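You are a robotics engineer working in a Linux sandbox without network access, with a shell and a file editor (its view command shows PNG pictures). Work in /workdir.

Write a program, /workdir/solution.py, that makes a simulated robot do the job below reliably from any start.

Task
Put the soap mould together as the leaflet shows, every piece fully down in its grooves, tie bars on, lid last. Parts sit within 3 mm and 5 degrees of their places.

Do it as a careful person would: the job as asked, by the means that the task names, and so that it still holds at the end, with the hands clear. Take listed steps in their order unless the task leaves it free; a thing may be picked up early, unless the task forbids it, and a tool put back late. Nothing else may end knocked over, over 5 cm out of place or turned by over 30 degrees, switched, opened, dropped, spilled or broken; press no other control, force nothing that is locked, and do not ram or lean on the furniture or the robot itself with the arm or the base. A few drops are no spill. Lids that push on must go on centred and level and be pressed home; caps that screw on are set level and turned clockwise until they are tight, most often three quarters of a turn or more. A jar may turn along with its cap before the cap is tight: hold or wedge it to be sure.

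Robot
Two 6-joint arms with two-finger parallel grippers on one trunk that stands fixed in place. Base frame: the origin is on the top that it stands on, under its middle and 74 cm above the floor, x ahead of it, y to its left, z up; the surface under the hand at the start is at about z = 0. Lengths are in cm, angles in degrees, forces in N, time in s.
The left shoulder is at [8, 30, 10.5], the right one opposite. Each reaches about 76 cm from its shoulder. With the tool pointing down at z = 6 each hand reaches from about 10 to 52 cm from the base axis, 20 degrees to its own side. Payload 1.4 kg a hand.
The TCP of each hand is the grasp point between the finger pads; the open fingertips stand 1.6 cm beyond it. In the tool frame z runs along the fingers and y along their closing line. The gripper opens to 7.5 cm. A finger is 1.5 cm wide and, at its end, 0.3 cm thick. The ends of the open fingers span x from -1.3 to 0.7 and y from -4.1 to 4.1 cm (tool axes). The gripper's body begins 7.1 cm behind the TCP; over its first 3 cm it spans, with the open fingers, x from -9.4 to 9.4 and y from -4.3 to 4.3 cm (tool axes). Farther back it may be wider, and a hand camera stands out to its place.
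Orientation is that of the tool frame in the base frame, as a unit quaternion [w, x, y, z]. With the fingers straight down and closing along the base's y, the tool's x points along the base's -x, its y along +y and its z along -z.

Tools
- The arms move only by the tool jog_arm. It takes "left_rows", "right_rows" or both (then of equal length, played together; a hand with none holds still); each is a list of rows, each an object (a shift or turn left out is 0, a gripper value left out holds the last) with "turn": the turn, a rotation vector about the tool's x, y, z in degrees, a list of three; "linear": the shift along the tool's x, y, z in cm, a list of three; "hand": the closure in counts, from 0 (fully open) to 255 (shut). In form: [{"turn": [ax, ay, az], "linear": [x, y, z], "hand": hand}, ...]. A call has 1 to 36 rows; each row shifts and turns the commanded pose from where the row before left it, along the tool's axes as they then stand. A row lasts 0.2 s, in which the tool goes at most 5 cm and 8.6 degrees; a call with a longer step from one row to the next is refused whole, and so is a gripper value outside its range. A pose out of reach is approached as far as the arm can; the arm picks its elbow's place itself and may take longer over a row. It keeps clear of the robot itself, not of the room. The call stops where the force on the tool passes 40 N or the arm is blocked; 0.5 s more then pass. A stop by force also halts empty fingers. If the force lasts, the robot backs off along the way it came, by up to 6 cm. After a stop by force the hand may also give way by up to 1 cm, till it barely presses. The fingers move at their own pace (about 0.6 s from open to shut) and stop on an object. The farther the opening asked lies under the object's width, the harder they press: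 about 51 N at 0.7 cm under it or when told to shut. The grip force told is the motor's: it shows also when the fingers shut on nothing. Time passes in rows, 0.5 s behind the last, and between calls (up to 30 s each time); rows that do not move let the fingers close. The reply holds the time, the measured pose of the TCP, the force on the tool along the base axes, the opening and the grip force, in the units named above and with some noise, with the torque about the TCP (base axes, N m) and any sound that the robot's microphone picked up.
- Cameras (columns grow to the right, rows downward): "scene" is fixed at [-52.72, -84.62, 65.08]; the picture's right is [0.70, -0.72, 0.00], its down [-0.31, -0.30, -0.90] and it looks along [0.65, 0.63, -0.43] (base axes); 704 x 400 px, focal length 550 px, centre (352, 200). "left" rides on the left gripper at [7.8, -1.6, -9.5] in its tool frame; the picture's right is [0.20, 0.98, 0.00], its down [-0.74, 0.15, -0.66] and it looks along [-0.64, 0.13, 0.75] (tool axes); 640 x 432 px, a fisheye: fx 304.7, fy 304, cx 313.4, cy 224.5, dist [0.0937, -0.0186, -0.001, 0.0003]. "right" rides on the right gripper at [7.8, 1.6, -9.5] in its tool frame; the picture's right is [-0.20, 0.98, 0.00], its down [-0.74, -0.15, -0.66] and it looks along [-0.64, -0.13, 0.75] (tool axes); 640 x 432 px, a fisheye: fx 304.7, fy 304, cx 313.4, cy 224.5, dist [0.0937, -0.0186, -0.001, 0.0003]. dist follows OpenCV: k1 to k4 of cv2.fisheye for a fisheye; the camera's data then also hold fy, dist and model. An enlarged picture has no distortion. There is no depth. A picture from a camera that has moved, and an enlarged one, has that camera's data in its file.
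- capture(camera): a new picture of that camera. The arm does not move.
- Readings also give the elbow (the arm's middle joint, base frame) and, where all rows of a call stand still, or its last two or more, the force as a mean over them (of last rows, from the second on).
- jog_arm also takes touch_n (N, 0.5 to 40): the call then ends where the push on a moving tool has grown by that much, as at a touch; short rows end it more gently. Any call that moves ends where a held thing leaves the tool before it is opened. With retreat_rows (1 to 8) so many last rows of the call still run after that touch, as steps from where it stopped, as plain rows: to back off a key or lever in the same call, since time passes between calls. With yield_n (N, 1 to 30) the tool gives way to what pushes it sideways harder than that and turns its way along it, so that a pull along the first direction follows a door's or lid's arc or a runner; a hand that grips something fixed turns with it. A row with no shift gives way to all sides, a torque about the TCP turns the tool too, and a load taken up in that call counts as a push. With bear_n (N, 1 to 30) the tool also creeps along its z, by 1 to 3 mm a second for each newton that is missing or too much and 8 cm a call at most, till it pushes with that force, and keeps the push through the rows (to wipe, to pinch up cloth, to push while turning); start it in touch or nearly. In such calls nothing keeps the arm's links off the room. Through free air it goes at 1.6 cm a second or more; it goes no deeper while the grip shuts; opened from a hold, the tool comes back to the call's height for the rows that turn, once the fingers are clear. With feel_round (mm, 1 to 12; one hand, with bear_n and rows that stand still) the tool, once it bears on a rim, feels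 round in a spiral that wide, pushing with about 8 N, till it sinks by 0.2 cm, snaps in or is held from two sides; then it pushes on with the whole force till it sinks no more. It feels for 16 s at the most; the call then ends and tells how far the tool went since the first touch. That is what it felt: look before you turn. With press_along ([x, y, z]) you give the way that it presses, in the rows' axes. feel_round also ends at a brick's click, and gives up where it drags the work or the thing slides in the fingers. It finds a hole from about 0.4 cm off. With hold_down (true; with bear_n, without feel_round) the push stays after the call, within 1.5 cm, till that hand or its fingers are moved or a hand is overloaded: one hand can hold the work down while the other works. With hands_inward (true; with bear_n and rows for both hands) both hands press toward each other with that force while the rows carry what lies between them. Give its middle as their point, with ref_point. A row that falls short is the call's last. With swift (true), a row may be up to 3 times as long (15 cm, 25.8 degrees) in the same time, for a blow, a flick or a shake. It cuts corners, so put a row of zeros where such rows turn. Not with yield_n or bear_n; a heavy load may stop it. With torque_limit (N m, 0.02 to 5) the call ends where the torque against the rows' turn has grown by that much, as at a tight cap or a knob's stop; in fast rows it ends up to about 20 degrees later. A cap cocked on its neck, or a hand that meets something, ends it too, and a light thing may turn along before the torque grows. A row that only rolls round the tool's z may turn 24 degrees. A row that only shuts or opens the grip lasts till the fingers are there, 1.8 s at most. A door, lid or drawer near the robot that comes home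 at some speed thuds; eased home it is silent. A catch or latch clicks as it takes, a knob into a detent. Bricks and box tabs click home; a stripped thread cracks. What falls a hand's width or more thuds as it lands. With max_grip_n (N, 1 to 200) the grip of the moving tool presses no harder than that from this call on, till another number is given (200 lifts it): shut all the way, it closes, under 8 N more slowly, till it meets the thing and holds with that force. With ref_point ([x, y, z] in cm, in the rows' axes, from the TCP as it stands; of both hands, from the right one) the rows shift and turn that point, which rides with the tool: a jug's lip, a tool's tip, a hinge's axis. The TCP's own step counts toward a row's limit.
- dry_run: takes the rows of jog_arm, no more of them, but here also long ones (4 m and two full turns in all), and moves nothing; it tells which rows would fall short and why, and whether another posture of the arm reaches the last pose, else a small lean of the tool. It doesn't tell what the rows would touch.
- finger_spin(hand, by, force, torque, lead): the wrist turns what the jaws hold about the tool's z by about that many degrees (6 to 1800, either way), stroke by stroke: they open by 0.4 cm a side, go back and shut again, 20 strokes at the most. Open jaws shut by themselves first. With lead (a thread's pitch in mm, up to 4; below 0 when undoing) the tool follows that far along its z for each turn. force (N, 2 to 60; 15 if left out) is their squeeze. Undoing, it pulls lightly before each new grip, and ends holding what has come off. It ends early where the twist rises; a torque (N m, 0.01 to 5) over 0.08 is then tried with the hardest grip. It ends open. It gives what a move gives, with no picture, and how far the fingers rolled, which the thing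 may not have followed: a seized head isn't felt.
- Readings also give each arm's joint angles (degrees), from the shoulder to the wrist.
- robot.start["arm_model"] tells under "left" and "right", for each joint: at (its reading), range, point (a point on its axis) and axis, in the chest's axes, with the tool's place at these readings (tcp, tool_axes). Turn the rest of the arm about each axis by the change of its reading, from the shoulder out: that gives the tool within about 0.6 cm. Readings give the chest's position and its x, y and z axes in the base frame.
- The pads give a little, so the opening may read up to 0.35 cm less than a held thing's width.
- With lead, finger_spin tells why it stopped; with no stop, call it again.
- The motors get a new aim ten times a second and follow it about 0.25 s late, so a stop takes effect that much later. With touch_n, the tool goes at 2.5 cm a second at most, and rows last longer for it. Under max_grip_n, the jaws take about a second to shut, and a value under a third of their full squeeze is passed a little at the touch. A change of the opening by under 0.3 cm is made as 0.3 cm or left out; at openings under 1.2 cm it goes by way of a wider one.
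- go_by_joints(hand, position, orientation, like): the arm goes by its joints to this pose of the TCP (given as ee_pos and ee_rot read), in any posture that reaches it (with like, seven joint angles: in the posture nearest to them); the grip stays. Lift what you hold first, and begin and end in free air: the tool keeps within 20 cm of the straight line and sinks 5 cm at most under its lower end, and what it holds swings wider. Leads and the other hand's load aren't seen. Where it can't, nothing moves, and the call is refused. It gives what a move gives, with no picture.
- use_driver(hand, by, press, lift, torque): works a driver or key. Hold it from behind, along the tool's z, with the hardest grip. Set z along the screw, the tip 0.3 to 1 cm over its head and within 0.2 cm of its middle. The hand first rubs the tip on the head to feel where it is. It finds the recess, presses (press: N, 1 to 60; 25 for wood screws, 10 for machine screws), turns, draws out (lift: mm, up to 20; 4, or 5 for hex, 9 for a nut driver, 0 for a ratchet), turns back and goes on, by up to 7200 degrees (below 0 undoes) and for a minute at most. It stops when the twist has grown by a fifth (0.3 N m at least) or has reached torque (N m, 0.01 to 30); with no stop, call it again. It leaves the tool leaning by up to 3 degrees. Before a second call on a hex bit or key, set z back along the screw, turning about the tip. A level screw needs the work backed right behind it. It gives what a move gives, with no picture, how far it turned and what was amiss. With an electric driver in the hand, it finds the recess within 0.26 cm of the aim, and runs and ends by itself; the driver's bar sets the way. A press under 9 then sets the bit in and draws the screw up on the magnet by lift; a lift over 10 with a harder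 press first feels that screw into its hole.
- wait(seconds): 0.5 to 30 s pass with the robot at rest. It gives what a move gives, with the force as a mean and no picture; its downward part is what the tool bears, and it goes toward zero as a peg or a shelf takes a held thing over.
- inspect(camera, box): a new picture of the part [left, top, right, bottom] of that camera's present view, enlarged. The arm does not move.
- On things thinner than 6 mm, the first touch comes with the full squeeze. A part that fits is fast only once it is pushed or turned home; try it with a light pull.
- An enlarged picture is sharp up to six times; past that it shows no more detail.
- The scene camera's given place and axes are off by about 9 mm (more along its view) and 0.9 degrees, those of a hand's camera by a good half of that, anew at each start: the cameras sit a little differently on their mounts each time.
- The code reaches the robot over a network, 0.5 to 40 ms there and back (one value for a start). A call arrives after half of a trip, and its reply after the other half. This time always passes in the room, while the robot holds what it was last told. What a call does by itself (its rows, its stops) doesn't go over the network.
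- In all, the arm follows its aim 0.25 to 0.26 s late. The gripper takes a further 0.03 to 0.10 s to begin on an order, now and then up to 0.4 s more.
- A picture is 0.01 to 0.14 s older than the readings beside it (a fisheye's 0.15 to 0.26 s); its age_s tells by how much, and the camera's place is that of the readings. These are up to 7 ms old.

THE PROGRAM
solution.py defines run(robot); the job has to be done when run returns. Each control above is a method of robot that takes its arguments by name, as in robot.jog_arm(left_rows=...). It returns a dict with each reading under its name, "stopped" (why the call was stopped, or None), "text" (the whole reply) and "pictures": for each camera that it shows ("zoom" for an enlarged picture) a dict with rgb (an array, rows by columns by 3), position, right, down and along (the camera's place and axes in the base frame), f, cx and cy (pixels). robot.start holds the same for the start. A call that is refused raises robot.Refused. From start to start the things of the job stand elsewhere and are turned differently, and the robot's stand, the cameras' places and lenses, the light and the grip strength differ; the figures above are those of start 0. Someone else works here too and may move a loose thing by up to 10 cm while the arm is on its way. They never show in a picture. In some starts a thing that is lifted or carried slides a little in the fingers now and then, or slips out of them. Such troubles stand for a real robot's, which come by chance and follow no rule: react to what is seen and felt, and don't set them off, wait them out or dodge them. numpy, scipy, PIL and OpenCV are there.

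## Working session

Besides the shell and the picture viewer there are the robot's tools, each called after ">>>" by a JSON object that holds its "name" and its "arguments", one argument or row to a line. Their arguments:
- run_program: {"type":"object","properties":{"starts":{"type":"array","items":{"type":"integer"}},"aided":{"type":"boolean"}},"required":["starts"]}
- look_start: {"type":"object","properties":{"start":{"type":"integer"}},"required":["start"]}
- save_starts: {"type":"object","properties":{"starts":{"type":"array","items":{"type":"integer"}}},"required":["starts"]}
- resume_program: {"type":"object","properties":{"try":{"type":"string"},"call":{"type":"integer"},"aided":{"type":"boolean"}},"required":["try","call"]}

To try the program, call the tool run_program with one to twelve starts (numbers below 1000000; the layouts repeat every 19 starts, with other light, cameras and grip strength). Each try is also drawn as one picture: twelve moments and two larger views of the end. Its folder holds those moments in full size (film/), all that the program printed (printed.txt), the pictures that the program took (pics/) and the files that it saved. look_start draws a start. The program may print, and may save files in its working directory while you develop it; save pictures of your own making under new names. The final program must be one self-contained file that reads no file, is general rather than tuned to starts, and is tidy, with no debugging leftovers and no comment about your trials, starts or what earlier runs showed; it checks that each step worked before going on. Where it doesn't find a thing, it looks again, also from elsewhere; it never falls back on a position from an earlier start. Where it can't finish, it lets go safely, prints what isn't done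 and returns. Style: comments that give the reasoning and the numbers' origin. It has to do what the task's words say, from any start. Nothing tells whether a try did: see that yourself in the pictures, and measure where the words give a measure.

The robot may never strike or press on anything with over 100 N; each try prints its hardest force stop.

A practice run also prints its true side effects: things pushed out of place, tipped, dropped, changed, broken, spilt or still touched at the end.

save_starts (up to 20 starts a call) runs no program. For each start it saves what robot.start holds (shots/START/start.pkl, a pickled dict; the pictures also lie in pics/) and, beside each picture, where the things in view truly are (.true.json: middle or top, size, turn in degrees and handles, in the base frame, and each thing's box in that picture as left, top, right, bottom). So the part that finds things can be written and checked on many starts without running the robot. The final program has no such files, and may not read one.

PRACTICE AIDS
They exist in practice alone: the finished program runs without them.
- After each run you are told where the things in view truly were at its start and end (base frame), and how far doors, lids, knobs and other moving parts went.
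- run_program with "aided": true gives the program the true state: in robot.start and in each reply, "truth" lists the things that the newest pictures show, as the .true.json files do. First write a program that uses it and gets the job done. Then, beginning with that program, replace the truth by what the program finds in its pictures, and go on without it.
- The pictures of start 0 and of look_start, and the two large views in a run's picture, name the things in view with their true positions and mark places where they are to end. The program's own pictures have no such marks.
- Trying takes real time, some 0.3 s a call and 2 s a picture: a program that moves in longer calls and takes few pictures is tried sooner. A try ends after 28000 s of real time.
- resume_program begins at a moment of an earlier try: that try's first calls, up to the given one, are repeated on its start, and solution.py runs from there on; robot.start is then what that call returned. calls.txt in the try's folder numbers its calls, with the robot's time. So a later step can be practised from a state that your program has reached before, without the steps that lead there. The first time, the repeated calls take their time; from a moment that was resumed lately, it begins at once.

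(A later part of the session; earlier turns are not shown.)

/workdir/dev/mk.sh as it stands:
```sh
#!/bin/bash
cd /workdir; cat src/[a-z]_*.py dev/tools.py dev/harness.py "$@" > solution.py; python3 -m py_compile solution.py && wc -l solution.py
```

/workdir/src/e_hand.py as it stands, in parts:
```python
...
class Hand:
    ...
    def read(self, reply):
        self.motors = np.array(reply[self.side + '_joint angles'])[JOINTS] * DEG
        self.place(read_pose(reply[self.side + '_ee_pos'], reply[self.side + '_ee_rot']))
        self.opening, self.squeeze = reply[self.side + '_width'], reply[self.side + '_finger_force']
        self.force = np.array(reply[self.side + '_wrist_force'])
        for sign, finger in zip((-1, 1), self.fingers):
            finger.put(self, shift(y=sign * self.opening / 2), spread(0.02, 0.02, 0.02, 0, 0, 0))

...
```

```bash
cd /workdir && cat src/d_world.py src/f_find.py
```

```text
# ---------------------------------------------------------------- what is known of the scene
# The arms truly lie degrees away from their readings, while the grooves leave half a millimetre.
# So one Kalman filter holds the errors of the arms and cameras together with the poses of all
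# things, and every picture improves all of them.

class World:
    def __init__(self):
        self.state, self.cover, self.things = np.zeros(0), np.zeros((0, 0)), []

    def reserve(self, doubt):
        """Adds unknown numbers with these standard deviations, and tells where they stand."""
        self.state = np.r_[self.state, np.zeros(len(doubt))]
        self.cover = block_diag(self.cover, np.diag(np.square(doubt)))
        return slice(len(self.state) - len(doubt), len(self.state))

    def loosen(self, at, doubt, keep=1.0):
        """Keeps this share of what is known of some numbers, and adds new doubt."""
        self.state[at] *= keep
        self.cover[at] *= keep
        self.cover[:, at] *= keep
        self.cover[at, at] += np.diag(np.square(doubt))

    def known(self):
        return [thing for thing in self.things if thing.known]

    def distances(self, points, apart=()):
        """How far each of these points is from the things, but for the hands and those named."""
        return np.min([np.full(len(points), np.inf)] + [
            thing.shape.distance(apply(inv(thing.pose), points)) for thing in self.known()
            if thing.paint != 'grip' and thing not in apart], axis=0)

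    def room(self, points, apart=()):
        return self.distances(points, apart).min()


class Thing:
    """A shape that lies on the table (parent None) or rides on a hand or on another thing."""

    def __init__(self, world, name, shape=None, paint=None):
        self.world, self.name, self.shape, self.paint = world, name, shape, paint
        self.at, self.parent, self.rest = world.reserve(np.zeros(6)), None, None
        if shape is not None:
            world.things.append(self)

    def put(self, parent, local, doubt):
        """Starts afresh from this pose on the parent; doubt is in the thing's own axes."""
        self.parent, self.rest = parent, local
        self.world.loosen(self.at, doubt, keep=0)

    def loosen(self, doubt):
        self.world.loosen(self.at, doubt)

    def forget(self):
        self.put(None, None, np.zeros(6))

    def mark(self):
        """A shapeless thing that stays where this one is now, and shares its errors."""
        mark = Thing(self.world, 'mark')
        mark.put(None, self.pose, np.zeros(6))
        link = np.eye(len(self.world.state))
        link[mark.at] = self.slope()
        self.world.cover = link @ self.world.cover @ link.T
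        return mark

    @property
    def known(self):
        return self.rest is not None and (not isinstance(self.parent, Thing) or self.parent.known)

    def family(self):
        """This thing and those that ride on it."""
        return [thing for thing in self.world.things if thing is self or thing.parent is self]

    @property
    def local(self):
        return self.rest @ from_twist(self.world.state[self.at])

    @property
    def pose(self):
        return self.local if self.parent is None else self.parent.pose @ self.local

    def slope(self):
        """How the pose's twist depends on the filter's numbers."""
        slope = np.zeros((6, len(self.world.state)))
        if self.parent is not None:
            slope = carry(inv(self.local)) @ self.parent.slope()
        slope[:, self.at] += np.eye(6)
        return slope


def stood(camera, picture, things):
    """The poses of a camera and of things when a picture was taken. What rides on its hand went with it."""
    then = camera.pose @ picture.offset
    return then, [then @ inv(camera.local) @ thing.local if thing.parent is camera.parent else thing.pose for thing in things]


class Fit:
    """Changes the world's numbers till the edges of the traced things lie on those in one camera's
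    pictures. It has to end with accept or with undo."""

    def __init__(self, world, camera, pictures, traced):
        self.world, self.camera, self.pictures, self.traced = world, camera, pictures, traced
        self.things, self.before = world.known(), world.state.copy()
        # The free directions, scaled so that each has a doubt of one.
        slope = np.vstack([camera.slope()] + [t.slope() * (t in traced) for t in self.things])
        sizes, axes = np.linalg.eigh(slope @ world.cover @ slope.T)
        sizes, axes = np.sqrt(sizes[sizes > 1e-10]), axes[:, sizes > 1e-10]
        self.to_twists, self.to_state = axes * sizes, world.cover @ slope.T @ axes / sizes
        self.step, self.width = np.zeros(len(sizes)), 0.0  # width: over how many pixels it was searched

    def move(self, step):
        self.step = self.step + step
        self.world.state = self.before + self.to_state @ self.step

    def poses(self, picture):
        return stood(self.camera, picture, self.things)

    def search(self, scale=1.0, pixels=40.0, tries=1500):
        """A wide search: poses are drawn from the doubts (scaled, and limited to so many pixels each),
        and again round the best, while the evidence is blurred less and less."""
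        reach = 60
        edges = [Edges(p, *self.poses(p), self.things, self.traced, reach, 12.0) for p in self.pictures]
        evidence = np.vstack([e.score for e in edges])
        if len(evidence) < 10:
            return self
        slope = np.vstack([e.offsets(*self.poses(e.picture))[1] for e in edges]) @ self.to_twists
        _, sizes, axes = np.linalg.svd(slope / np.sqrt(len(slope)), full_matrices=False)
        scale = np.minimum(scale, pixels / np.maximum(sizes[:9], 1e-9))
        self.width = np.linalg.norm(scale * sizes[:9])
        if self.width < 1.5:  # the refining reaches that far by itself
            return self
        axes = axes[:9]
        slope, start = slope @ axes.T, axes @ self.step
        random, rows = np.random.default_rng(0), np.arange(len(slope))[:, None]
        mean, cover = np.zeros(len(axes)), np.diag(scale ** 2)
        for blur in np.geomspace(np.clip(self.width / 2.5, 1.5, 10), 1.0, 8):
            offsets = np.arange(-int(2.5 * blur), int(2.5 * blur) + 1)
            padded = np.pad(evidence, ((0, 0), (len(offsets) // 2 + 1,) * 2))
            score = np.max([padded[:, i:i + 2 * reach + 3] * np.exp(-0.5 * (o / blur) ** 2)
                            for i, o in enumerate(offsets)], 0)
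            steps = mean + random.standard_normal((tries, len(mean))) @ np.linalg.cholesky(cover).T
            at = np.clip(np.rint(slope @ steps.T) + reach + 1, 0, 2 * reach + 2).astype(int)
            total = 60 * score[rows, at].mean(0) - 0.1 * np.square((steps + start) / scale).sum(1)
            best = steps[np.argsort(-total)[:tries // 20]]
            mean, cover = best.mean(0), 0.8 * np.cov(best.T) + 0.2 * cover
        self.move(mean @ axes)
        return self

    def refine(self, widths=(6.0, 3.0, 1.8)):
        """Gauss-Newton steps towards the nearest edges; far ones lose their say as the width shrinks."""
        zooms = [np.sqrt(p.f[0] / self.pictures[0].f[0]) for p in self.pictures]
        for width in widths:
            self.edges = [Edges(p, *self.poses(p), self.things, self.traced, int(width * z + 3), 6.0 * z)
                          for p, z in zip(self.pictures, zooms)]
            for _ in range(4):
                self.information, pull, self.found = np.eye(len(self.step)), -self.step, []
                for edges, zoom in zip(self.edges, zooms):
                    moved, slope = edges.offsets(*self.poses(edges.picture))
                    slope = slope @ self.to_twists
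                    miss, weight = edges.match(moved, width * zoom)
                    self.found.append((miss, weight))
                    # Points on one edge share its error, so a long edge counts less than its length.
                    _, group, sizes = np.unique(edges.owner * PLANES + edges.edge, return_inverse=True,
                                                return_counts=True)
                    weight = weight / (1 + sizes[group] / 8) / (0.2 * width * zoom) ** 2
                    self.information += slope.T @ (weight[:, None] * slope)
                    pull = pull + slope.T @ (weight * miss)
                self.move(np.linalg.solve(self.information, pull))
        return self

    def explore(self):
        """Searches and refines. A search sees edges only across their first places, so a wide one (over
        8 pixels) is begun again, by turns from chance places and from the best so far. One that
        leaves much unexplained is begun again with more doubt."""
        def result():
            share, count = self.support()
            return count * (share - 0.5) - 0.3 * self.step @ self.step, self.step

        def best():
            return max(results, key=lambda result: result[0])[1]
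        self.search().refine()
        if self.width > 8:
            results, random = [result()], np.random.default_rng(0)
            for k in range(6):
                self.move((best() if k % 2 else random.standard_normal(len(self.step))) - self.step)
                self.search().refine()
                results.append(result())
            self.move(best() - self.step)
            self.refine((3.0, 1.8))
        elif self.support()[0] < 0.6 and self.traced:
            share, step = self.support()[0], self.step
            self.move(-step)
            if self.search(2.5).refine().support()[0] < share:
                self.move(step - self.step)
                self.refine((3.0, 1.8))
        return self

    def hits(self, things):
        """For these things' expected edge points: whether each was found, and whether its edge runs lengthwise."""
        wanted = [k for k, thing in enumerate(self.things) if not things or thing in things]
        return np.hstack([np.array([weight > 0.12, edges.lengthwise])[:, np.isin(edges.owner, wanted)]
                          for edges, (_, weight) in zip(self.edges, self.found)])

    def support(self, *things):
        """The share of these things' expected edge points that was found, and how many were expected."""
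        found = self.hits(things)[0]
        return found.sum() / max(len(found), 1), len(found)

    def belief(self, thing):
        """A thing's support, of which chance gives about 0.1; with few points it tends to 0.5. A loose
        thing that was moved along itself keeps its lengthwise edges, so its others are judged apart."""
        found, lengthwise = self.hits([thing])
        groups = (lengthwise, ~lengthwise) if thing.parent is None else (lengthwise | True,)
        return min((found[group].sum() + 2) / (group.sum() + 4) for group in groups)

    def confirms(self, thing):
        """Whether the pictures show enough of a thing where it is thought to be."""
        return self.support(thing)[1] >= 15 and self.belief(thing) >= 0.38

    def accept(self):
        gain = np.eye(len(self.step)) - np.linalg.inv(self.information)
        cover = self.world.cover - self.to_state @ gain @ self.to_state.T
        self.world.cover = (cover + cover.T) / 2

    def undo(self):
        self.world.state = self.before.copy()


# ---------------------------------------------------------------- finding things
# A thing is first sought by its colour and outline in a plan of the table. The edge fit then
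# has to confirm the find, which also rules out the drawings on the leaflet.

CELL = 0.5
PLAN = np.dstack(np.meshgrid(np.arange(2, 68, CELL), np.arange(-64, 66, CELL)))


def ramp(value, low, high):
    return np.clip((value - low) / (high - low), 0, 1)


def evidence(tones, paint):
    """From -1 to 1: how much log colours, taken relative to the grey fingers, speak for a paint.
    Each ramp lies about half way between that paint and its nearest rival in PAINT."""
    red, green, blue = np.moveaxis(tones, -1, 0)
    is_red = ramp(red - 2 * green + blue, 0.22, 0.42)
    is_wood = ramp(red - blue, 0.29, 0.39) * (1 - is_red)
    is_white = ramp(green, 0.4, 0.6) * (1 - ramp(np.abs(red - blue), 0.08, 0.14))
    if paint == 'blue':  # what lies on a board doesn't speak against it
        return 2 * ramp(blue - red, 0.12, 0.28) - 1 + np.maximum(is_red + is_wood, is_white)
    return 2 * {'red': is_red, 'white': is_white}.get(paint, is_wood) - 1


class Plan:
    """A picture's evidence for a paint, leaving out what known things explain or hide."""

    def __init__(self, hand, picture, paint):
        things = hand.world.known()
        camera, poses = stood(hand.camera, picture, things)
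        self.picture, self.camera, self.stride = picture, camera, 3
        pixels = np.dstack(np.meshgrid(*[np.arange(0.0, n, self.stride) for n in picture.size]))
        rays = picture.rays(pixels.reshape(-1, 2)) @ camera[:3, :3].T
        reach, label, expected = trace(things, poses, camera[:3, 3], rays)
        met = camera[:3, 3] + reach[:, None] * rays
        tones = np.log(picture.colours(pixels).reshape(-1, 3) + 2)
        grey = np.log(PAINT['grip'])
        fingers = (label > 0) & (expected == grey).all(1)  # they tell the camera's colour cast
        values = evidence(tones - np.median(tones[fingers], 0), paint) * (evidence(expected - grey, paint) < 0.5)
        self.values = values.reshape(pixels.shape[:2]).astype(np.float32)
        self.cover = cv2.dilate(met[:, 2].reshape(pixels.shape[:2]).astype(np.float32), np.ones((3, 3)))

    def level(self, height):
        """The evidence on a level plane; 0 where the picture tells nothing."""
        seen = apply(inv(self.camera), np.dstack([PLAN, np.full(PLAN.shape[:2], height)]))
        pixels = self.picture.project(seen)
        values, cover = (cv2.remap(a, (pixels / self.stride).astype(np.float32), None, cv2.INTER_LINEAR)
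                         for a in (self.values, self.cover))
        return values * (self.picture.shows(pixels) & (cover < height + 2) & (np.linalg.norm(seen, axis=2) < 60))


def rectangles(level, size, count=5):
    """The best places in a level plane's evidence for a rectangle that is painted inside and not round about."""
    rim = np.clip(min(size) / 4, 1.0, 2.5)
    half = int(np.hypot(*(size / 2 + rim)) / CELL) + 1
    cells = CELL * np.dstack(np.meshgrid(*[np.arange(-half, half + 1)] * 2))
    angles, scores = np.arange(-90.0, 90.0, 4.0), []
    for angle in angles:
        outside = (np.abs(cells @ turn(z=angle)[:2, :2]) - size / 2).max(2)
        inner = ramp(-outside, -CELL / 2, CELL / 2)
        ring = ramp(-outside, -rim - CELL / 2, -rim + CELL / 2) - inner
        kernel = inner / inner.sum() - 0.5 * ring / ring.sum()
        scores.append(cv2.filter2D(level, -1, kernel, borderType=cv2.BORDER_CONSTANT))
    scores, places = np.array(scores), []
    while len(places) < count and scores.max() > 0.15:
        k, row, column = np.unravel_index(scores.argmax(), scores.shape)
        places.append(shift(*PLAN[row, column]) @ turn(z=angles[k]))
        near = np.linalg.norm(PLAN - PLAN[row, column], axis=2) < rim + 1
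        scores[(np.abs(wrap(angles - angles[k], 180)) < 20)[:, None, None] & near] = -1
    return places


def unrest(thing):
    """How far a thing is from lying at rest (cm): inside something else, or with its middle beside all that it touches."""
    world, family = thing.world, thing.family()
    points = apply(thing.pose, np.vstack([thing.shape.points[::3], thing.shape.tips]))
    middle = apply(thing.pose, thing.shape.middle)
    gaps = np.minimum(points[:, 2], world.distances(points, family))
    if gaps.min() > 0.4:
        return np.inf
    hull = cv2.convexHull(points[gaps <= 0.4, :2].astype(np.float32))
    return max(-2 * cv2.pointPolygonTest(hull, tuple(middle[:2]), True), -gaps.min())


def toppled(thing, foot, count=32):
    """The lowest poses in which a thin part may come to rest when it falls over near this level pose.
    Its cross section is let down on the skyline of the other things, at each lean and place."""
    (length, thick, height), step, sky = thing.shape.size, 0.1, 1e4
    others = [other for other in thing.world.known() if other.paint != 'grip' and other is not thing]
    grid = np.array(list(product(np.arange(-15, 15, step), np.linspace(-0.45, 0.45, 19) * length, [0])))[:, [1, 0, 2]]
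    eye = foot[:3, 3] + sky * UP
    rays = unit(apply(foot, grid) - eye)
    skyline = (sky + rays[:, 2] * trace(others, [other.pose for other in others], eye, rays)[0]).reshape(-1, 19).max(1)
    walls = cv2.dilate(skyline, np.ones((7, 1))).ravel()  # a wall within 3 mm may hold it up
    outline = np.array(list(product([0], (-thick / 2, 0, thick / 2), np.linspace(0, height, 60))))
    rests = []
    for lean, y in product(range(-90, 91, 3), np.arange(-6, 6, 0.2)):
        place = shift(y=y) @ turn(x=lean)
        points, middle = apply(place, outline), apply(place, thing.shape.middle)
        cells = np.rint((points[:, 1] + 15) / step).astype(int)
        z = (skyline[cells] - points[:, 2]).max()
        touching = points[walls[cells] > z + points[:, 2] - 0.15, 1]
        if touching.min() < middle[1] < touching.max() and np.ptp(touching) > 0.3 * thick:
            rests.append((z + middle[2], foot @ shift(z=z) @ place))
    poses = []
    for _, place in sorted(rests, key=lambda rest: rest[0]):
        if len(poses) < count and not any(within(place, other, 1.0, 10) for other in poses):
            poses.append(place)
    return poses


def discover(hand, pictures, thing, lies, rests, guesses=()):
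    """Seeks a thing in some pictures together: near some guessed poses, and by its colour in each of the
    ways that it may lie (turns of its own axes) and rest (a height, and how much that is in doubt, as it
    is for a thing that slants over an edge)."""
    world = hand.world
    thing.forget()

    def attempt(guess, doubt):
        thing.put(None, guess, np.abs(carry(pose((inv(guess) @ upright(guess))[:3, :3]))) @ doubt)
        return Fit(world, hand.camera, pictures, thing.family()).search(pixels=10).refine()

    def explained():
        fit = Fit(world, hand.camera, pictures, [t for t in world.known() if t.parent is not hand]).refine((1.8,))
        fit.undo()
        share, count = fit.support()
        return count * (share - 0.55)

    def merit(fit):
        """What the thing adds to the edges that are explained: edges taken from its neighbours don't count.
        An end of it has to show. And as one picture hardly tells a higher thing from a nearer one,
        it has to rest on something, and not within it."""
        (found, lengthwise), gain = fit.hits(thing.family()), 0
        free = world.room([apply(thing.pose, thing.shape.middle)], thing.family()) > -0.1
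        if free and found.sum() > 0.65 * len(found) and found[~lengthwise].sum() >= max(4, 0.35 * (~lengthwise).sum()):
            gain = (0.5 + 0.5 * ramp(unrest(thing), 1.0, 0.25)) * (explained() - without - 0.1 * fit.step @ fit.step)
        fit.undo()
        return gain

    # Each start is a pose, its doubt, and a weight: a slanting pose has more freedom to fit, so it has to fit better.
    starts = [(guess, scale * spread(0.7, 0.4, 0.15, 4, 1, 3), 1) for guess in guesses for scale in (0.2, 1)]
    plans, without = [Plan(hand, picture, thing.paint) for picture in pictures], explained()
    for lie, (height, play) in product(lies, rests):
        low, high = np.sort(apply(lie, thing.shape.body), 0)
        lying, doubt = shift(*-(low + high)[:2] / 2, height - low[2]) @ lie, spread(1.0, 1.0, play, 5 * play, 5 * play, 3)
        level = np.mean([plan.level(height + 0.75 * (high - low)[2]) for plan in plans], 0)
        starts += [(place @ lying, doubt, 1 - play / 2.5 / len(pictures)) for place in rectangles(level, (high - low)[:2])]
    merits = [weight * merit(attempt(guess, doubt)) for guess, doubt, weight in starts]
    thing.forget()
    if max(merits, default=0) > 0.5 * thing.shape.size.sum():
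        attempt(*starts[np.argmax(merits)][:2]).accept()
    return thing.known
```

```bash
cd /workdir && cat src/[a-z]_*.py > /tmp/final.py && python3 - <<'E'
import ast,re,collections
s=open('/tmp/final.py').read(); t=ast.parse(s)
names=set()
for n in ast.walk(t):
    if isinstance(n,(ast.FunctionDef,ast.ClassDef)): names.add(n.name)
    if isinstance(n,ast.Name) and isinstance(n.ctx,ast.Store): names.add(n.id)
    if isinstance(n,ast.Attribute) and isinstance(n.ctx,ast.Store): names.add(n.attr)
    if isinstance(n,ast.arg): names.add(n.arg)
c=collections.Counter(re.findall(r'\w+',s))
print([n for n in names if c[n]<2]); print(max(len(l) for l in s.splitlines()), sum(len(l)>130 for l in s.splitlines()))
E
bash dev/mk.sh; cat dev/fin.py
```

```text
[]
139 9
2317 solution.py
# last true pose of each piece relative to the base
import sys,pickle,numpy as np
for run in sys.argv[1:]:
    L=pickle.load(open(f'/workdir/runs/{run}/log.pkl','rb')); last={}
    for i,(n,a,r) in enumerate(L):
        tr=r.get('truth') if n=='capture' else None
        if not tr: continue
        b=[o for o in tr if o['name']=='soap mould base']
        if not b: continue
        b=b[0]; y=np.radians((b['yaw']+90+30)%180-90-30); c,s=np.cos(y),np.sin(y)
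        for o in tr:
            if o['name'] in('divider','end board','tie bar','grooved side','mould lid'):
                d=np.array(o['centre'])-b['centre']; p=(c*d[0]+s*d[1],-s*d[0]+c*d[1])
                if abs(p[0])<17 and abs(p[1])<6.5 and o['centre'][2]<10.6:
                    key=(o['name'][0],int(round(p[1]/4.9)) if o['name'][0]=='g' else int(round(p[0]/4.45)))
                    last[key]=(i,p,o['centre'][2],o['tilt'])
    print(run,' '.join('%s%d:%.1f%s'%(k[0],k[1],v[2],'' if min(v[3],180-v[3])<2 else '/%d'%v[3]) for k,v in sorted(last.items())))
```

>>> {"name": "run_program", "arguments": {
  "starts": [101,133,134,135,136,137,138,140,141,142,143,144],
  "aided": true
}}

```text
start 101: the program ran to its end; ended at 836 s after 626 calls; force stops 0; side effects: none; picture: runs/048_start101/film.png
truly, at the start (base frame, cm): soap mould base middle [30.6, 1.1, 1.3], turned -4.0 degrees; grooved side middle [40.4, 55.0, 6.0], turned -6.0 degrees; grooved side middle [39.8, 49.5, 6.0], turned 174.0 degrees; mould lid middle [35.8, 34.0, 3.4], turned -34.0 degrees; end board middle [50.9, -22.4, 4.4], turned 0.0 degrees; end board middle [46.3, -22.3, 4.4], turned 0.0 degrees; divider middle [41.7, -22.3, 4.2], turned 0.0 degrees; divider middle [37.1, -22.3, 4.2], turned 0.0 degrees; divider middle [32.5, -22.2, 4.2], turned 0.0 degrees; divider middle [27.9, -22.2, 4.2], turned 0.0 degrees; divider middle [23.3, -22.1, 4.2], turned 0.0 degrees; tie bar middle [33.3, -36.2, 2.2], turned -20.0 degrees; tie bar middle [50.2, -40.3, 0.8], turned -85.0 degrees; soap mould dividers board middle [36.8, -27.3, 1.5], turned -90.0 degrees; soap mould sides board middle [39.3, 45.0, 1.5], turned -96.0 degrees; leaflet middle [64.5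, 7.0, 13.3], turned -90.0 degrees
truly, at the end (base frame, cm): soap mould base middle [27.9, 5.7, 1.3], turned -38.0 degrees; grooved side middle [30.9, 9.6, 5.8], turned -38.0 degrees; grooved side middle [24.8, 1.8, 5.8], turned 142.0 degrees; mould lid middle [27.9, 5.7, 10.2], turned -38.0 degrees; tie bar middle [15.7, 15.1, 9.4], turned -39.0 degrees; tie bar middle [40.0, -3.7, 9.4], turned -38.0 degrees; soap mould dividers board middle [36.8, -27.3, 1.5], turned -90.0 degrees; soap mould sides board middle [39.3, 45.0, 1.5], turned -96.0 degrees
FIND 511 517 tie bar False lean -0 err [ 0.1   0.02 -0.08] tilt 0/0
NUDGE 517
FIND 531 537 tie bar False lean -0 err [ 0.11  0.05 -0.05] tilt 0/0
SLID 548 tie bar [-0.01 -0.01  0.38  0.79 -0.37 -0.34]
The soap mould is put together.
B(28,6,-37) s+35 s+38 e++48 e++41 d++54 d++56 d++59 d++51 d++42 t+39 t+57

start 133: the program ran to its end; ended at 812 s after 899 calls; force stops 0; side effects: none; picture: runs/048_start133/film.png
truly, at the start (base frame, cm): soap mould base middle [33.1, 6.2, 1.3], turned 141.0 degrees; grooved side middle [34.9, 52.3, 6.0], turned 1.0 degrees; grooved side middle [35.0, 46.8, 6.0], turned -179.0 degrees; mould lid middle [35.2, 36.5, 3.4], turned 1.0 degrees; end board middle [50.5, -21.5, 4.4], turned 0.0 degrees; end board middle [45.9, -21.5, 4.4], turned 0.0 degrees; divider middle [41.3, -21.5, 4.2], turned 0.0 degrees; divider middle [36.7, -21.5, 4.2], turned 0.0 degrees; divider middle [32.1, -21.5, 4.2], turned 0.0 degrees; divider middle [27.5, -21.5, 4.2], turned 0.0 degrees; divider middle [22.9, -21.5, 4.2], turned 0.0 degrees; tie bar middle [19.4, -37.0, 2.2], turned -121.0 degrees; tie bar middle [25.5, -29.8, 2.2], turned -95.0 degrees;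 soap mould dividers board middle [36.5, -26.5, 1.5], turned -90.0 degrees; soap mould sides board middle [35.1, 42.3, 1.5], turned -89.0 degrees; leaflet middle [64.5, 7.0, 13.3], turned -90.0 degrees
truly, at the end (base frame, cm): soap mould base middle [30.2, 5.7, 1.3], turned 150.0 degrees; grooved side middle [32.7, 10.0, 5.8], turned -30.0 degrees; grooved side middle [27.6, 1.4, 5.8], turned 150.0 degrees; mould lid middle [30.0, 5.7, 10.2], turned -30.0 degrees; tie bar middle [43.4, -1.9, 9.4], turned -31.0 degrees; tie bar middle [16.9, 13.3, 9.4], turned -31.0 degrees; soap mould sides board middle [35.1, 42.3, 1.5], turned -89.0 degrees; soap mould dividers board middle [36.5, -26.5, 1.5], turned -90.0 degrees
PUT_BACK 754
STOPPED 816 stopped in row 5 (left hand): the held thing left the tool; the commanded pose is now the measured one
Trying again: the lid slipped out
The soap mould is put together.
B(28,6,-30) s+33 s+34 e++45 e++46 d++37 d++46 d++35 d++42 d++41 t+43 t+363

start 134: the program ran to its end; ended at 742 s after 589 calls; force stops 0; side effects: none; picture: runs/048_start134/film.png
truly, at the start (base frame, cm): soap mould base middle [29.2, 5.2, 1.3], turned 22.0 degrees; grooved side middle [41.6, 53.4, 6.0], turned 5.0 degrees; grooved side middle [42.1, 47.9, 6.0], turned -175.0 degrees; mould lid middle [43.1, 37.6, 3.4], turned 5.0 degrees; end board middle [50.2, -21.7, 4.4], turned 3.0 degrees; end board middle [45.6, -22.0, 4.4], turned 3.0 degrees; divider middle [41.0, -22.2, 4.2], turned 3.0 degrees; divider middle [36.4, -22.5, 4.2], turned 3.0 degrees; divider middle [31.8, -22.8, 4.2], turned 3.0 degrees; divider middle [27.2, -23.0, 4.2], turned 3.0 degrees; divider middle [22.6, -23.3, 4.2], turned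 3.0 degrees; tie bar middle [33.4, -36.3, 2.2], turned -153.0 degrees; tie bar middle [51.5, -36.2, 2.2], turned -39.0 degrees; soap mould dividers board middle [36.5, -27.5, 1.5], turned -87.0 degrees; soap mould sides board middle [42.5, 43.4, 1.5], turned -85.0 degrees; leaflet middle [64.5, 7.0, 13.3], turned -90.0 degrees
truly, at the end (base frame, cm): soap mould base middle [27.6, 5.9, 1.3], turned -33.0 degrees; grooved side middle [30.4, 10.1, 5.8], turned -33.0 degrees; grooved side middle [24.8, 1.8, 5.8], turned 147.0 degrees; mould lid middle [27.6, 5.9, 10.2], turned -33.0 degrees; tie bar middle [14.8, 14.4, 9.4], turned -33.0 degrees; tie bar middle [40.4, -2.5, 9.4], turned -34.0 degrees; soap mould dividers board middle [36.5, -27.5, 1.5], turned -87.0 degrees; soap mould sides board middle [42.5, 43.4, 1.5], turned -85.0 degrees
The soap mould is put together.
B(28,5,-34) s+36 s+27 e++45 e++48 d++35 d++60 d++50 d++46 d++31 t+39 t+39

start 135: the program ran to its end; ended at 769 s after 575 calls; force stops 0; side effects: none; picture: runs/048_start135/film.png
truly, at the start (base frame, cm): soap mould base middle [32.5, 2.8, 1.3], turned 157.0 degrees; grooved side middle [34.3, 46.0, 6.0], turned 3.0 degrees; grooved side middle [34.6, 40.6, 6.0], turned -177.0 degrees; mould lid middle [35.2, 30.3, 3.4], turned 3.0 degrees; end board middle [50.5, -26.5, 4.4], turned 0.0 degrees; end board middle [45.9, -26.5, 4.4], turned 0.0 degrees; divider middle [41.3, -26.5, 4.2], turned 0.0 degrees; divider middle [36.7, -26.5, 4.2], turned 0.0 degrees; divider middle [32.1, -26.5, 4.2], turned 0.0 degrees; divider middle [27.5, -26.5, 4.2], turned 0.0 degrees; divider middle [22.9, -26.5, 4.2], turned 0.0 degrees; tie bar middle [22.1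, -41.6, 2.2], turned -13.0 degrees; tie bar middle [55.9, -32.4, 1.1], turned 91.0 degrees; soap mould dividers board middle [36.5, -31.5, 1.5], turned -90.0 degrees; soap mould sides board middle [34.9, 36.1, 1.5], turned -87.0 degrees; leaflet middle [64.5, 2.0, 13.3], turned -90.0 degrees
truly, at the end (base frame, cm): soap mould base middle [29.0, 6.2, 1.3], turned 157.0 degrees; grooved side middle [30.9, 10.7, 5.8], turned -23.0 degrees; grooved side middle [27.0, 1.6, 5.8], turned 157.0 degrees; mould lid middle [28.9, 6.1, 10.2], turned -23.0 degrees; end board middle [16.5, 11.4, 5.6], turned -23.0 degrees; tie bar middle [14.8, 12.1, 9.4], turned 157.0 degrees; tie bar middle [43.0, 0.2, 9.4], turned -23.0 degrees; soap mould sides board middle [34.9, 36.1, 1.5], turned -87.0 degrees; soap mould dividers board middle [36.5, -31.5, 1.5], turned -90.0 degrees
FIND 447 453 tie bar False lean 90 err [ 0.01  0.02 -0.03] tilt 90/90
PUT_BACK 466
FIND 474 481 tie bar False lean 1 err [ 0.02 -0.   -0.05] tilt 1/0
The soap mould is put together.
B(28,6,-23) s+29 s+28 e++47 e++49 d++51 d++38 d++38 d++36 d++51 t+38 t+62

start 136: the program ran to its end; ended at 725 s after 548 calls; force stops 0; side effects: none; picture: runs/048_start136/film.png
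truly, at the start (base frame, cm): soap mould base middle [25.8, 6.7, 1.3], turned -31.0 degrees; grooved side middle [39.3, 54.1, 6.0], turned 8.0 degrees; grooved side middle [40.1, 48.6, 6.0], turned -172.0 degrees; mould lid middle [40.3, 37.6, 3.4], turned -1.0 degrees; end board middle [50.0, -20.7, 4.4], turned 1.0 degrees; end board middle [45.4, -20.8, 4.4], turned 1.0 degrees; divider middle [40.8, -20.9, 4.2], turned 1.0 degrees; divider middle [36.2, -21.0, 4.2], turned 1.0 degrees; divider middle [31.6, -21.1, 4.2], turned 1.0 degrees; divider middle [27.0, -21.2, 4.2], turned 1.0 degrees; divider middle [22.4, -21.3, 4.2], turned 1.0 degrees; tie bar middle [26.2, -38.3, 2.0], turned 41.0 degrees; tie bar middle [42.1, -35.5, 2.2], turned -120.0 degrees; soap mould dividers board middle [36.1, -26.0, 1.5], turned -89.0 degrees; soap mould sides board middle [40.7, 44.2, 1.5], turned -82.0 degrees; leaflet middle [64.5, 7.0, 13.3], turned -90.0 degrees
truly, at the end (base frame, cm): soap mould base middle [25.8, 6.7, 1.3], turned -31.0 degrees; grooved side middle [28.4, 10.9, 5.8], turned -31.0 degrees; grooved side middle [23.2, 2.5, 5.8], turned 149.0 degrees; mould lid middle [25.9, 6.7, 10.2], turned -31.0 degrees; tie bar middle [12.6, 14.6, 9.4], turned 149.0 degrees; tie bar middle [38.9, -1.1, 9.4], turned -32.0 degrees; soap mould dividers board middle [36.1, -26.0, 1.5], turned -89.0 degrees; soap mould sides board middle [40.7, 44.2, 1.5], turned -82.0 degrees
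The soap mould is put together.
B(27,6,-33) s+30 s+37 e++37 e++59 d++48 d++55 d++52 d++43 d++34 t+40 t+35

start 137: the program ran to its end; ended at 817 s after 591 calls; force stops 0; side effects: none; picture: runs/048_start137/film.png
truly, at the start (base frame, cm): soap mould base middle [30.3, 7.3, 1.3], turned -172.0 degrees; grooved side middle [40.7, 49.6, 6.0], turned -7.0 degrees; grooved side middle [40.1, 44.2, 6.0], turned 173.0 degrees; mould lid middle [38.9, 33.9, 3.4], turned -7.0 degrees; end board middle [50.5, -26.5, 4.4], turned 0.0 degrees; end board middle [45.9, -26.5, 4.4], turned 0.0 degrees; divider middle [41.3, -26.5, 4.2], turned 0.0 degrees; divider middle [36.7, -26.5, 4.2], turned 0.0 degrees; divider middle [32.1, -26.5, 4.2], turned 0.0 degrees; divider middle [27.5, -26.5, 4.2], turned 0.0 degrees; divider middle [22.9, -26.5, 4.2], turned 0.0 degrees; tie bar middle [24.7, -36.0, 2.2], turned 103.0 degrees; tie bar middle [21.4, -42.3, 2.2], turned 95.0 degrees; soap mould dividers board middle [36.5, -31.5, 1.5], turned -90.0 degrees; soap mould sides board middle [39.6, 39.7, 1.5], turned -97.0 degrees; leaflet middle [64.5, 2.0, 13.3], turned -90.0 degrees
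truly, at the end (base frame, cm): soap mould base middle [26.7, 4.5, 1.3], turned 146.0 degrees; grooved side middle [29.5, 8.6, 5.8], turned -34.0 degrees; grooved side middle [23.9, 0.4, 5.8], turned 146.0 degrees; mould lid middle [26.6, 4.5, 10.2], turned -34.0 degrees; tie bar middle [39.4, -4.0, 9.4], turned 145.0 degrees; tie bar middle [13.9, 12.9, 9.4], turned 146.0 degrees; soap mould dividers board middle [36.5, -31.5, 1.5], turned -90.0 degrees; soap mould sides board middle [39.6, 39.7, 1.5], turned -96.0 degrees
STOPPED 91 stopped in row 7 (left hand): the held thing left the tool; the commanded pose is now the measured one
Trying again: the side slipped out
FIND 92 98 side True lean -0 err [ 0.04 -0.08  0.08] tilt 0/0
SLID 141 end board [ 0.02  0.01 -0.27 -0.57 -4.08 -0.49]
STOPPED 524 stopped in row 7 (left hand): the held thing left the tool; the commanded pose is now the measured one
Trying again: the lid slipped out
FIND 525 531 lid False lean 7 err [-0.19 -0.08 -0.15] tilt 7/7
The soap mould is put together.
B(28,6,-32) s+37 s+45 e++37 e++40 d++45 d++48 d++42 d++35 d++46 t+42 t+42

start 138: the program ran to its end; ended at 817 s after 586 calls; force stops 0; side effects: none; picture: runs/048_start138/film.png
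truly, at the start (base frame, cm): soap mould base middle [21.0, -3.1, 1.3], turned -64.0 degrees; grooved side middle [36.4, 44.0, 6.0], turned -8.0 degrees; grooved side middle [35.6, 38.5, 6.0], turned 172.0 degrees; mould lid middle [34.1, 28.3, 3.4], turned -8.0 degrees; end board middle [50.5, -31.5, 4.4], turned 0.0 degrees; end board middle [45.9, -31.5, 4.4], turned 0.0 degrees; divider middle [41.3, -31.5, 4.2], turned 0.0 degrees; divider middle [36.7, -31.5, 4.2], turned 0.0 degrees; divider middle [32.1, -31.5, 4.2], turned 0.0 degrees; divider middle [27.5, -31.5, 4.2], turned 0.0 degrees; divider middle [22.9, -31.5, 4.2], turned 0.0 degrees; tie bar middle [29.6, -50.7, 0.8], turned -90.0 degrees; tie bar middle [43.0, -46.0, 2.2], turned -4.0 degrees; soap mould dividers board middle [36.5, -36.5, 1.5], turned -90.0 degrees; soap mould sides board middle [34.9, 34.1, 1.5], turned -98.0 degrees; leaflet middle [64.5, -3.0, 13.3], turned -90.0 degrees
truly, at the end (base frame, cm): soap mould base middle [27.0, 6.7, 1.3], turned -26.0 degrees; grooved side middle [29.2, 11.2, 5.8], turned -26.0 degrees; grooved side middle [24.8, 2.3, 5.8], turned 154.0 degrees; mould lid middle [27.0, 6.8, 10.2], turned -26.0 degrees; tie bar middle [13.2, 13.3, 9.4], turned -27.0 degrees; tie bar middle [40.8, 0.1, 9.4], turned 153.0 degrees; soap mould sides board middle [34.9, 34.1, 1.5], turned -98.0 degrees; soap mould dividers board middle [36.5, -36.5, 1.5], turned -90.0 degrees
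SLID 145 end board [-0.11 -0.01 -0.33  0.72  3.09 -0.04]
SLID 188 end board [-0.21  0.01 -0.37  0.03  2.39 -0.34]
SLID 222 divider [-0.26 -0.05 -0.41 -0.48  2.13  0.08]
FIND 301 308 rack False lean -0 
SLID 325 divider [-0.28 -0.01 -0.54  0.21  4.97  0.28]
The soap mould is put together.
B(28,6,-27) s+32 s+50 e++36 e++40 d++52 d++34 d++61 d++42 d++47 t+37 t+37

start 140: the program ran to its end; ended at 808 s after 927 calls; force stops 0; side effects: none; picture: runs/048_start140/film.png
truly, at the start (base frame, cm): soap mould base middle [25.6, 7.6, 1.3], turned 85.0 degrees; grooved side middle [34.8, 53.8, 6.0], turned -1.0 degrees; grooved side middle [34.7, 48.3, 6.0], turned 179.0 degrees; mould lid middle [34.6, 38.0, 3.4], turned -1.0 degrees; end board middle [50.5, -21.5, 4.4], turned 0.0 degrees; end board middle [45.9, -21.5, 4.4], turned 0.0 degrees; divider middle [41.3, -21.5, 4.2], turned 0.0 degrees; divider middle [36.7, -21.5, 4.2], turned 0.0 degrees; divider middle [32.1, -21.5, 4.2], turned 0.0 degrees; divider middle [27.5, -21.5, 4.2], turned 0.0 degrees; divider middle [22.9, -21.5, 4.2], turned 0.0 degrees; tie bar middle [21.1, -36.7, 2.2], turned 82.0 degrees; tie bar middle [36.7, -34.7, 2.2], turned 125.0 degrees; soap mould dividers board middle [36.5, -26.5, 1.5], turned -90.0 degrees; soap mould sides board middle [34.7, 43.8, 1.5], turned -91.0 degrees; leaflet middle [63.8, 7.4, 13.3], turned -90.0 degrees
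truly, at the end (base frame, cm): soap mould base middle [27.4, 5.2, 1.3], turned 146.0 degrees; grooved side middle [30.2, 9.3, 5.8], turned -34.0 degrees; grooved side middle [24.6, 1.1, 5.8], turned 146.0 degrees; mould lid middle [27.3, 5.3, 10.2], turned -34.0 degrees; tie bar middle [40.1, -3.2, 9.4], turned 145.0 degrees; tie bar middle [14.8, 13.8, 9.4], turned 146.0 degrees; soap mould sides board middle [34.7, 43.8, 1.5], turned -91.0 degrees; soap mould dividers board middle [36.5, -26.5, 1.5], turned -90.0 degrees
PUT_BACK 826
The soap mould is put together.
B(28,5,-32) s+35 s+30 e++44 e++44 d++44 d++54 d++42 d++49 d++48 t+34 t+396

start 141: the program ran to its end; ended at 780 s after 618 calls; force stops 0; side effects: none; picture: runs/048_start141/film.png
truly, at the start (base frame, cm): soap mould base middle [26.7, 0.3, 1.3], turned -174.0 degrees; grooved side middle [37.0, 52.3, 6.0], turned -1.0 degrees; grooved side middle [36.9, 46.8, 6.0], turned 179.0 degrees; mould lid middle [34.6, 27.7, 3.2], turned 146.0 degrees; end board middle [50.5, -21.5, 4.4], turned 0.0 degrees; end board middle [45.9, -21.5, 4.4], turned 0.0 degrees; divider middle [41.3, -21.5, 4.2], turned 0.0 degrees; divider middle [36.7, -21.5, 4.2], turned 0.0 degrees; divider middle [32.1, -21.5, 4.2], turned 0.0 degrees; divider middle [27.5, -21.5, 4.2], turned 0.0 degrees; divider middle [22.9, -21.5, 4.2], turned 0.0 degrees; tie bar middle [40.1, -36.8, 2.2], turned -88.0 degrees; tie bar middle [20.4, -34.0, 2.2], turned 120.0 degrees; soap mould dividers board middle [36.5, -26.5, 1.5], turned -90.0 degrees; soap mould sides board middle [36.9, 42.3, 1.5], turned -91.0 degrees; leaflet middle [64.5, 7.0, 13.3], turned -90.0 degrees
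truly, at the end (base frame, cm): soap mould base middle [27.7, 5.7, 1.3], turned 149.0 degrees; grooved side middle [30.3, 9.9, 5.8], turned -31.0 degrees; grooved side middle [25.0, 1.5, 5.8], turned 149.0 degrees; mould lid middle [27.6, 5.8, 10.2], turned 149.0 degrees; tie bar middle [14.6, 13.6, 9.4], turned -32.0 degrees; tie bar middle [40.7, -2.2, 9.4], turned 148.0 degrees; soap mould dividers board middle [36.5, -26.5, 1.5], turned -90.0 degrees; soap mould sides board middle [36.9, 42.3, 1.5], turned -91.0 degrees
SLID 138 end board [-0.37  0.    0.04 -0.27  0.75 -0.63]
SLID 286 divider [ 0.21 -0.02 -0.39 -0.05 -2.42 -0.09]
FIND 482 488 tie bar False lean -0 err [-0.01 -0.01 -0.07] tilt 0/0
The soap mould is put together.
B(28,5,-32) s+32 s+28 e++60 e++44 d++56 d++53 d++56 d++56 d++49 t+35 t+39

start 142: the program ran to its end; ended at 768 s after 591 calls; force stops 0; side effects: none; picture: runs/048_start142/film.png
truly, at the start (base frame, cm): soap mould base middle [25.7, 0.8, 1.3], turned 14.0 degrees; grooved side middle [37.4, 43.2, 6.0], turned -2.0 degrees; grooved side middle [37.2, 37.7, 6.0], turned 178.0 degrees; mould lid middle [36.5, 25.1, 3.4], turned 178.0 degrees; end board middle [50.5, -31.5, 4.4], turned 0.0 degrees; end board middle [45.9, -31.5, 4.4], turned 0.0 degrees; divider middle [41.3, -31.5, 4.2], turned 0.0 degrees; divider middle [36.7, -31.5, 4.2], turned 0.0 degrees; divider middle [32.1, -31.5, 4.2], turned 0.0 degrees; divider middle [27.5, -31.5, 4.2], turned 0.0 degrees; divider middle [22.9, -31.5, 4.2], turned 0.0 degrees; tie bar middle [28.6, -47.0, 2.2], turned -80.0 degrees; tie bar middle [53.3, -47.5, 2.2], turned 89.0 degrees; soap mould sides board middle [37.0, 33.2, 1.5], turned -92.0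 degrees; soap mould dividers board middle [36.5, -36.5, 1.5], turned -90.0 degrees; leaflet middle [64.3, -2.7, 13.3], turned -89.0 degrees
truly, at the end (base frame, cm): soap mould base middle [26.7, 4.9, 1.3], turned -27.0 degrees; grooved side middle [29.0, 9.3, 5.8], turned -27.0 degrees; grooved side middle [24.4, 0.5, 5.8], turned 153.0 degrees; mould lid middle [26.6, 4.8, 10.2], turned 153.0 degrees; tie bar middle [13.1, 11.8, 9.4], turned -27.0 degrees; tie bar middle [40.4, -2.0, 9.4], turned 152.0 degrees; soap mould dividers board middle [36.5, -36.5, 1.5], turned -90.0 degrees; soap mould sides board middle [37.0, 33.2, 1.5], turned -92.0 degrees
SLID 224 divider [-0.16  0.02 -0.48  0.13  2.34 -0.05]
FIND 466 472 tie bar False lean 0 err [-0.02 -0.01 -0.02] tilt 0/0
The soap mould is put together.
B(28,5,-26) s+33 s+33 e++39 e++57 d++39 d++46 d++45 d++52 d++35 t+40 t+38

start 143: the program ran to its end; ended at 779 s after 611 calls; force stops 0; side effects: none; picture: runs/048_start143/film.png
truly, at the start (base frame, cm): soap mould base middle [29.4, -0.7, 1.3], turned -173.0 degrees; grooved side middle [41.0, 49.8, 6.0], turned -6.0 degrees; grooved side middle [40.4, 44.3, 6.0], turned 174.0 degrees; mould lid middle [36.8, 27.8, 3.4], turned -128.0 degrees; end board middle [50.5, -26.5, 4.4], turned 0.0 degrees; end board middle [45.9, -26.5, 4.4], turned 0.0 degrees; divider middle [41.3, -26.5, 4.2], turned 0.0 degrees; divider middle [36.7, -26.5, 4.2], turned 0.0 degrees; divider middle [32.1, -26.5, 4.2], turned 0.0 degrees; divider middle [27.5, -26.5, 4.2], turned 0.0 degrees; divider middle [22.9, -26.5, 4.2], turned 0.0 degrees; tie bar middle [15.4, -36.9, 0.8], turned -178.0 degrees; tie bar middle [39.9, -41.8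, 2.2], turned -158.0 degrees; soap mould dividers board middle [36.5, -31.5, 1.5], turned -90.0 degrees; soap mould sides board middle [39.9, 39.9, 1.5], turned -96.0 degrees; leaflet middle [64.5, 2.0, 13.3], turned -90.0 degrees
truly, at the end (base frame, cm): soap mould base middle [29.2, 3.5, 1.3], turned 147.0 degrees; grooved side middle [31.9, 7.7, 5.8], turned -33.0 degrees; grooved side middle [26.5, -0.6, 5.8], turned 147.0 degrees; mould lid middle [29.1, 3.6, 10.2], turned 147.0 degrees; tie bar middle [42.0, -4.8, 9.4], turned -34.0 degrees; tie bar middle [16.4, 11.8, 9.4], turned -33.0 degrees; soap mould dividers board middle [36.5, -31.5, 1.5], turned -90.0 degrees; soap mould sides board middle [39.9, 39.9, 1.5], turned -96.0 degrees
SLID 88 side [-0.05 -0.   -0.39 -0.04  0.31  0.02]
SLID 122 end board [ 0.28  0.04 -0.24 -0.07 -3.69 -0.27]
SLID 179 end board [ 0.18 -0.01 -0.41  0.16 -1.76 -0.32]
SLID 255 divider [ 0.11 -0.01 -0.38 -0.15 -1.35  0.1 ]
FIND 465 471 tie bar False lean 0 err [ 0.06  0.02 -0.06] tilt 0/180
PUT_BACK 502
The soap mould is put together.
B(28,4,-32) s+28 s+36 e++52 e++36 d++40 d++46 d++57 d++43 d++46 t+33 t+84

start 144: the program ran to its end; ended at 751 s after 591 calls; force stops 0; side effects: none; picture: runs/048_start144/film.png
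truly, at the start (base frame, cm): soap mould base middle [31.8, 2.3, 1.3], turned 163.0 degrees; grooved side middle [33.7, 51.5, 6.0], turned 5.0 degrees; grooved side middle [34.2, 46.0, 6.0], turned -175.0 degrees; mould lid middle [38.1, 27.2, 3.0], turned 178.0 degrees; end board middle [50.5, -21.5, 4.4], turned 0.0 degrees; end board middle [45.9, -21.5, 4.4], turned 0.0 degrees; divider middle [41.3, -21.5, 4.2], turned 0.0 degrees; divider middle [36.7, -21.5, 4.2], turned 0.0 degrees; divider middle [32.1, -21.5, 4.2], turned 0.0 degrees; divider middle [27.5, -21.5, 4.2], turned 0.0 degrees; divider middle [22.9, -21.5, 4.2], turned 0.0 degrees; tie bar middle [43.7, -31.0, 2.2], turned -78.0 degrees; tie bar middle [37.3, -36.8, 2.2], turned -88.0 degrees; soap mould dividers board middle [36.5, -26.5, 1.5], turned -90.0 degrees; soap mould sides board middle [34.5, 41.5, 1.5], turned -85.0 degrees; leaflet middle [64.5, 7.0, 13.3], turned -90.0 degrees
truly, at the end (base frame, cm): soap mould base middle [27.6, 5.6, 1.3], turned 146.0 degrees; grooved side middle [30.3, 9.7, 5.8], turned -34.0 degrees; grooved side middle [24.8, 1.5, 5.8], turned 146.0 degrees; mould lid middle [27.6, 5.6, 10.2], turned 146.0 degrees; tie bar middle [14.8, 14.0, 9.4], turned -34.0 degrees; tie bar middle [40.2, -2.8, 9.4], turned -34.0 degrees; soap mould sides board middle [34.5, 41.5, 1.5], turned -85.0 degrees; soap mould dividers board middle [36.5, -26.5, 1.5], turned -90.0 degrees
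SLID 141 end board [-0.45  0.01 -0.01  0.03  1.78 -0.95]
The soap mould is put together.
B(28,6,-35) s+36 s+37 e++52 e++37 d++57 d++60 d++52 d++38 d++55 t+42 t+34
```

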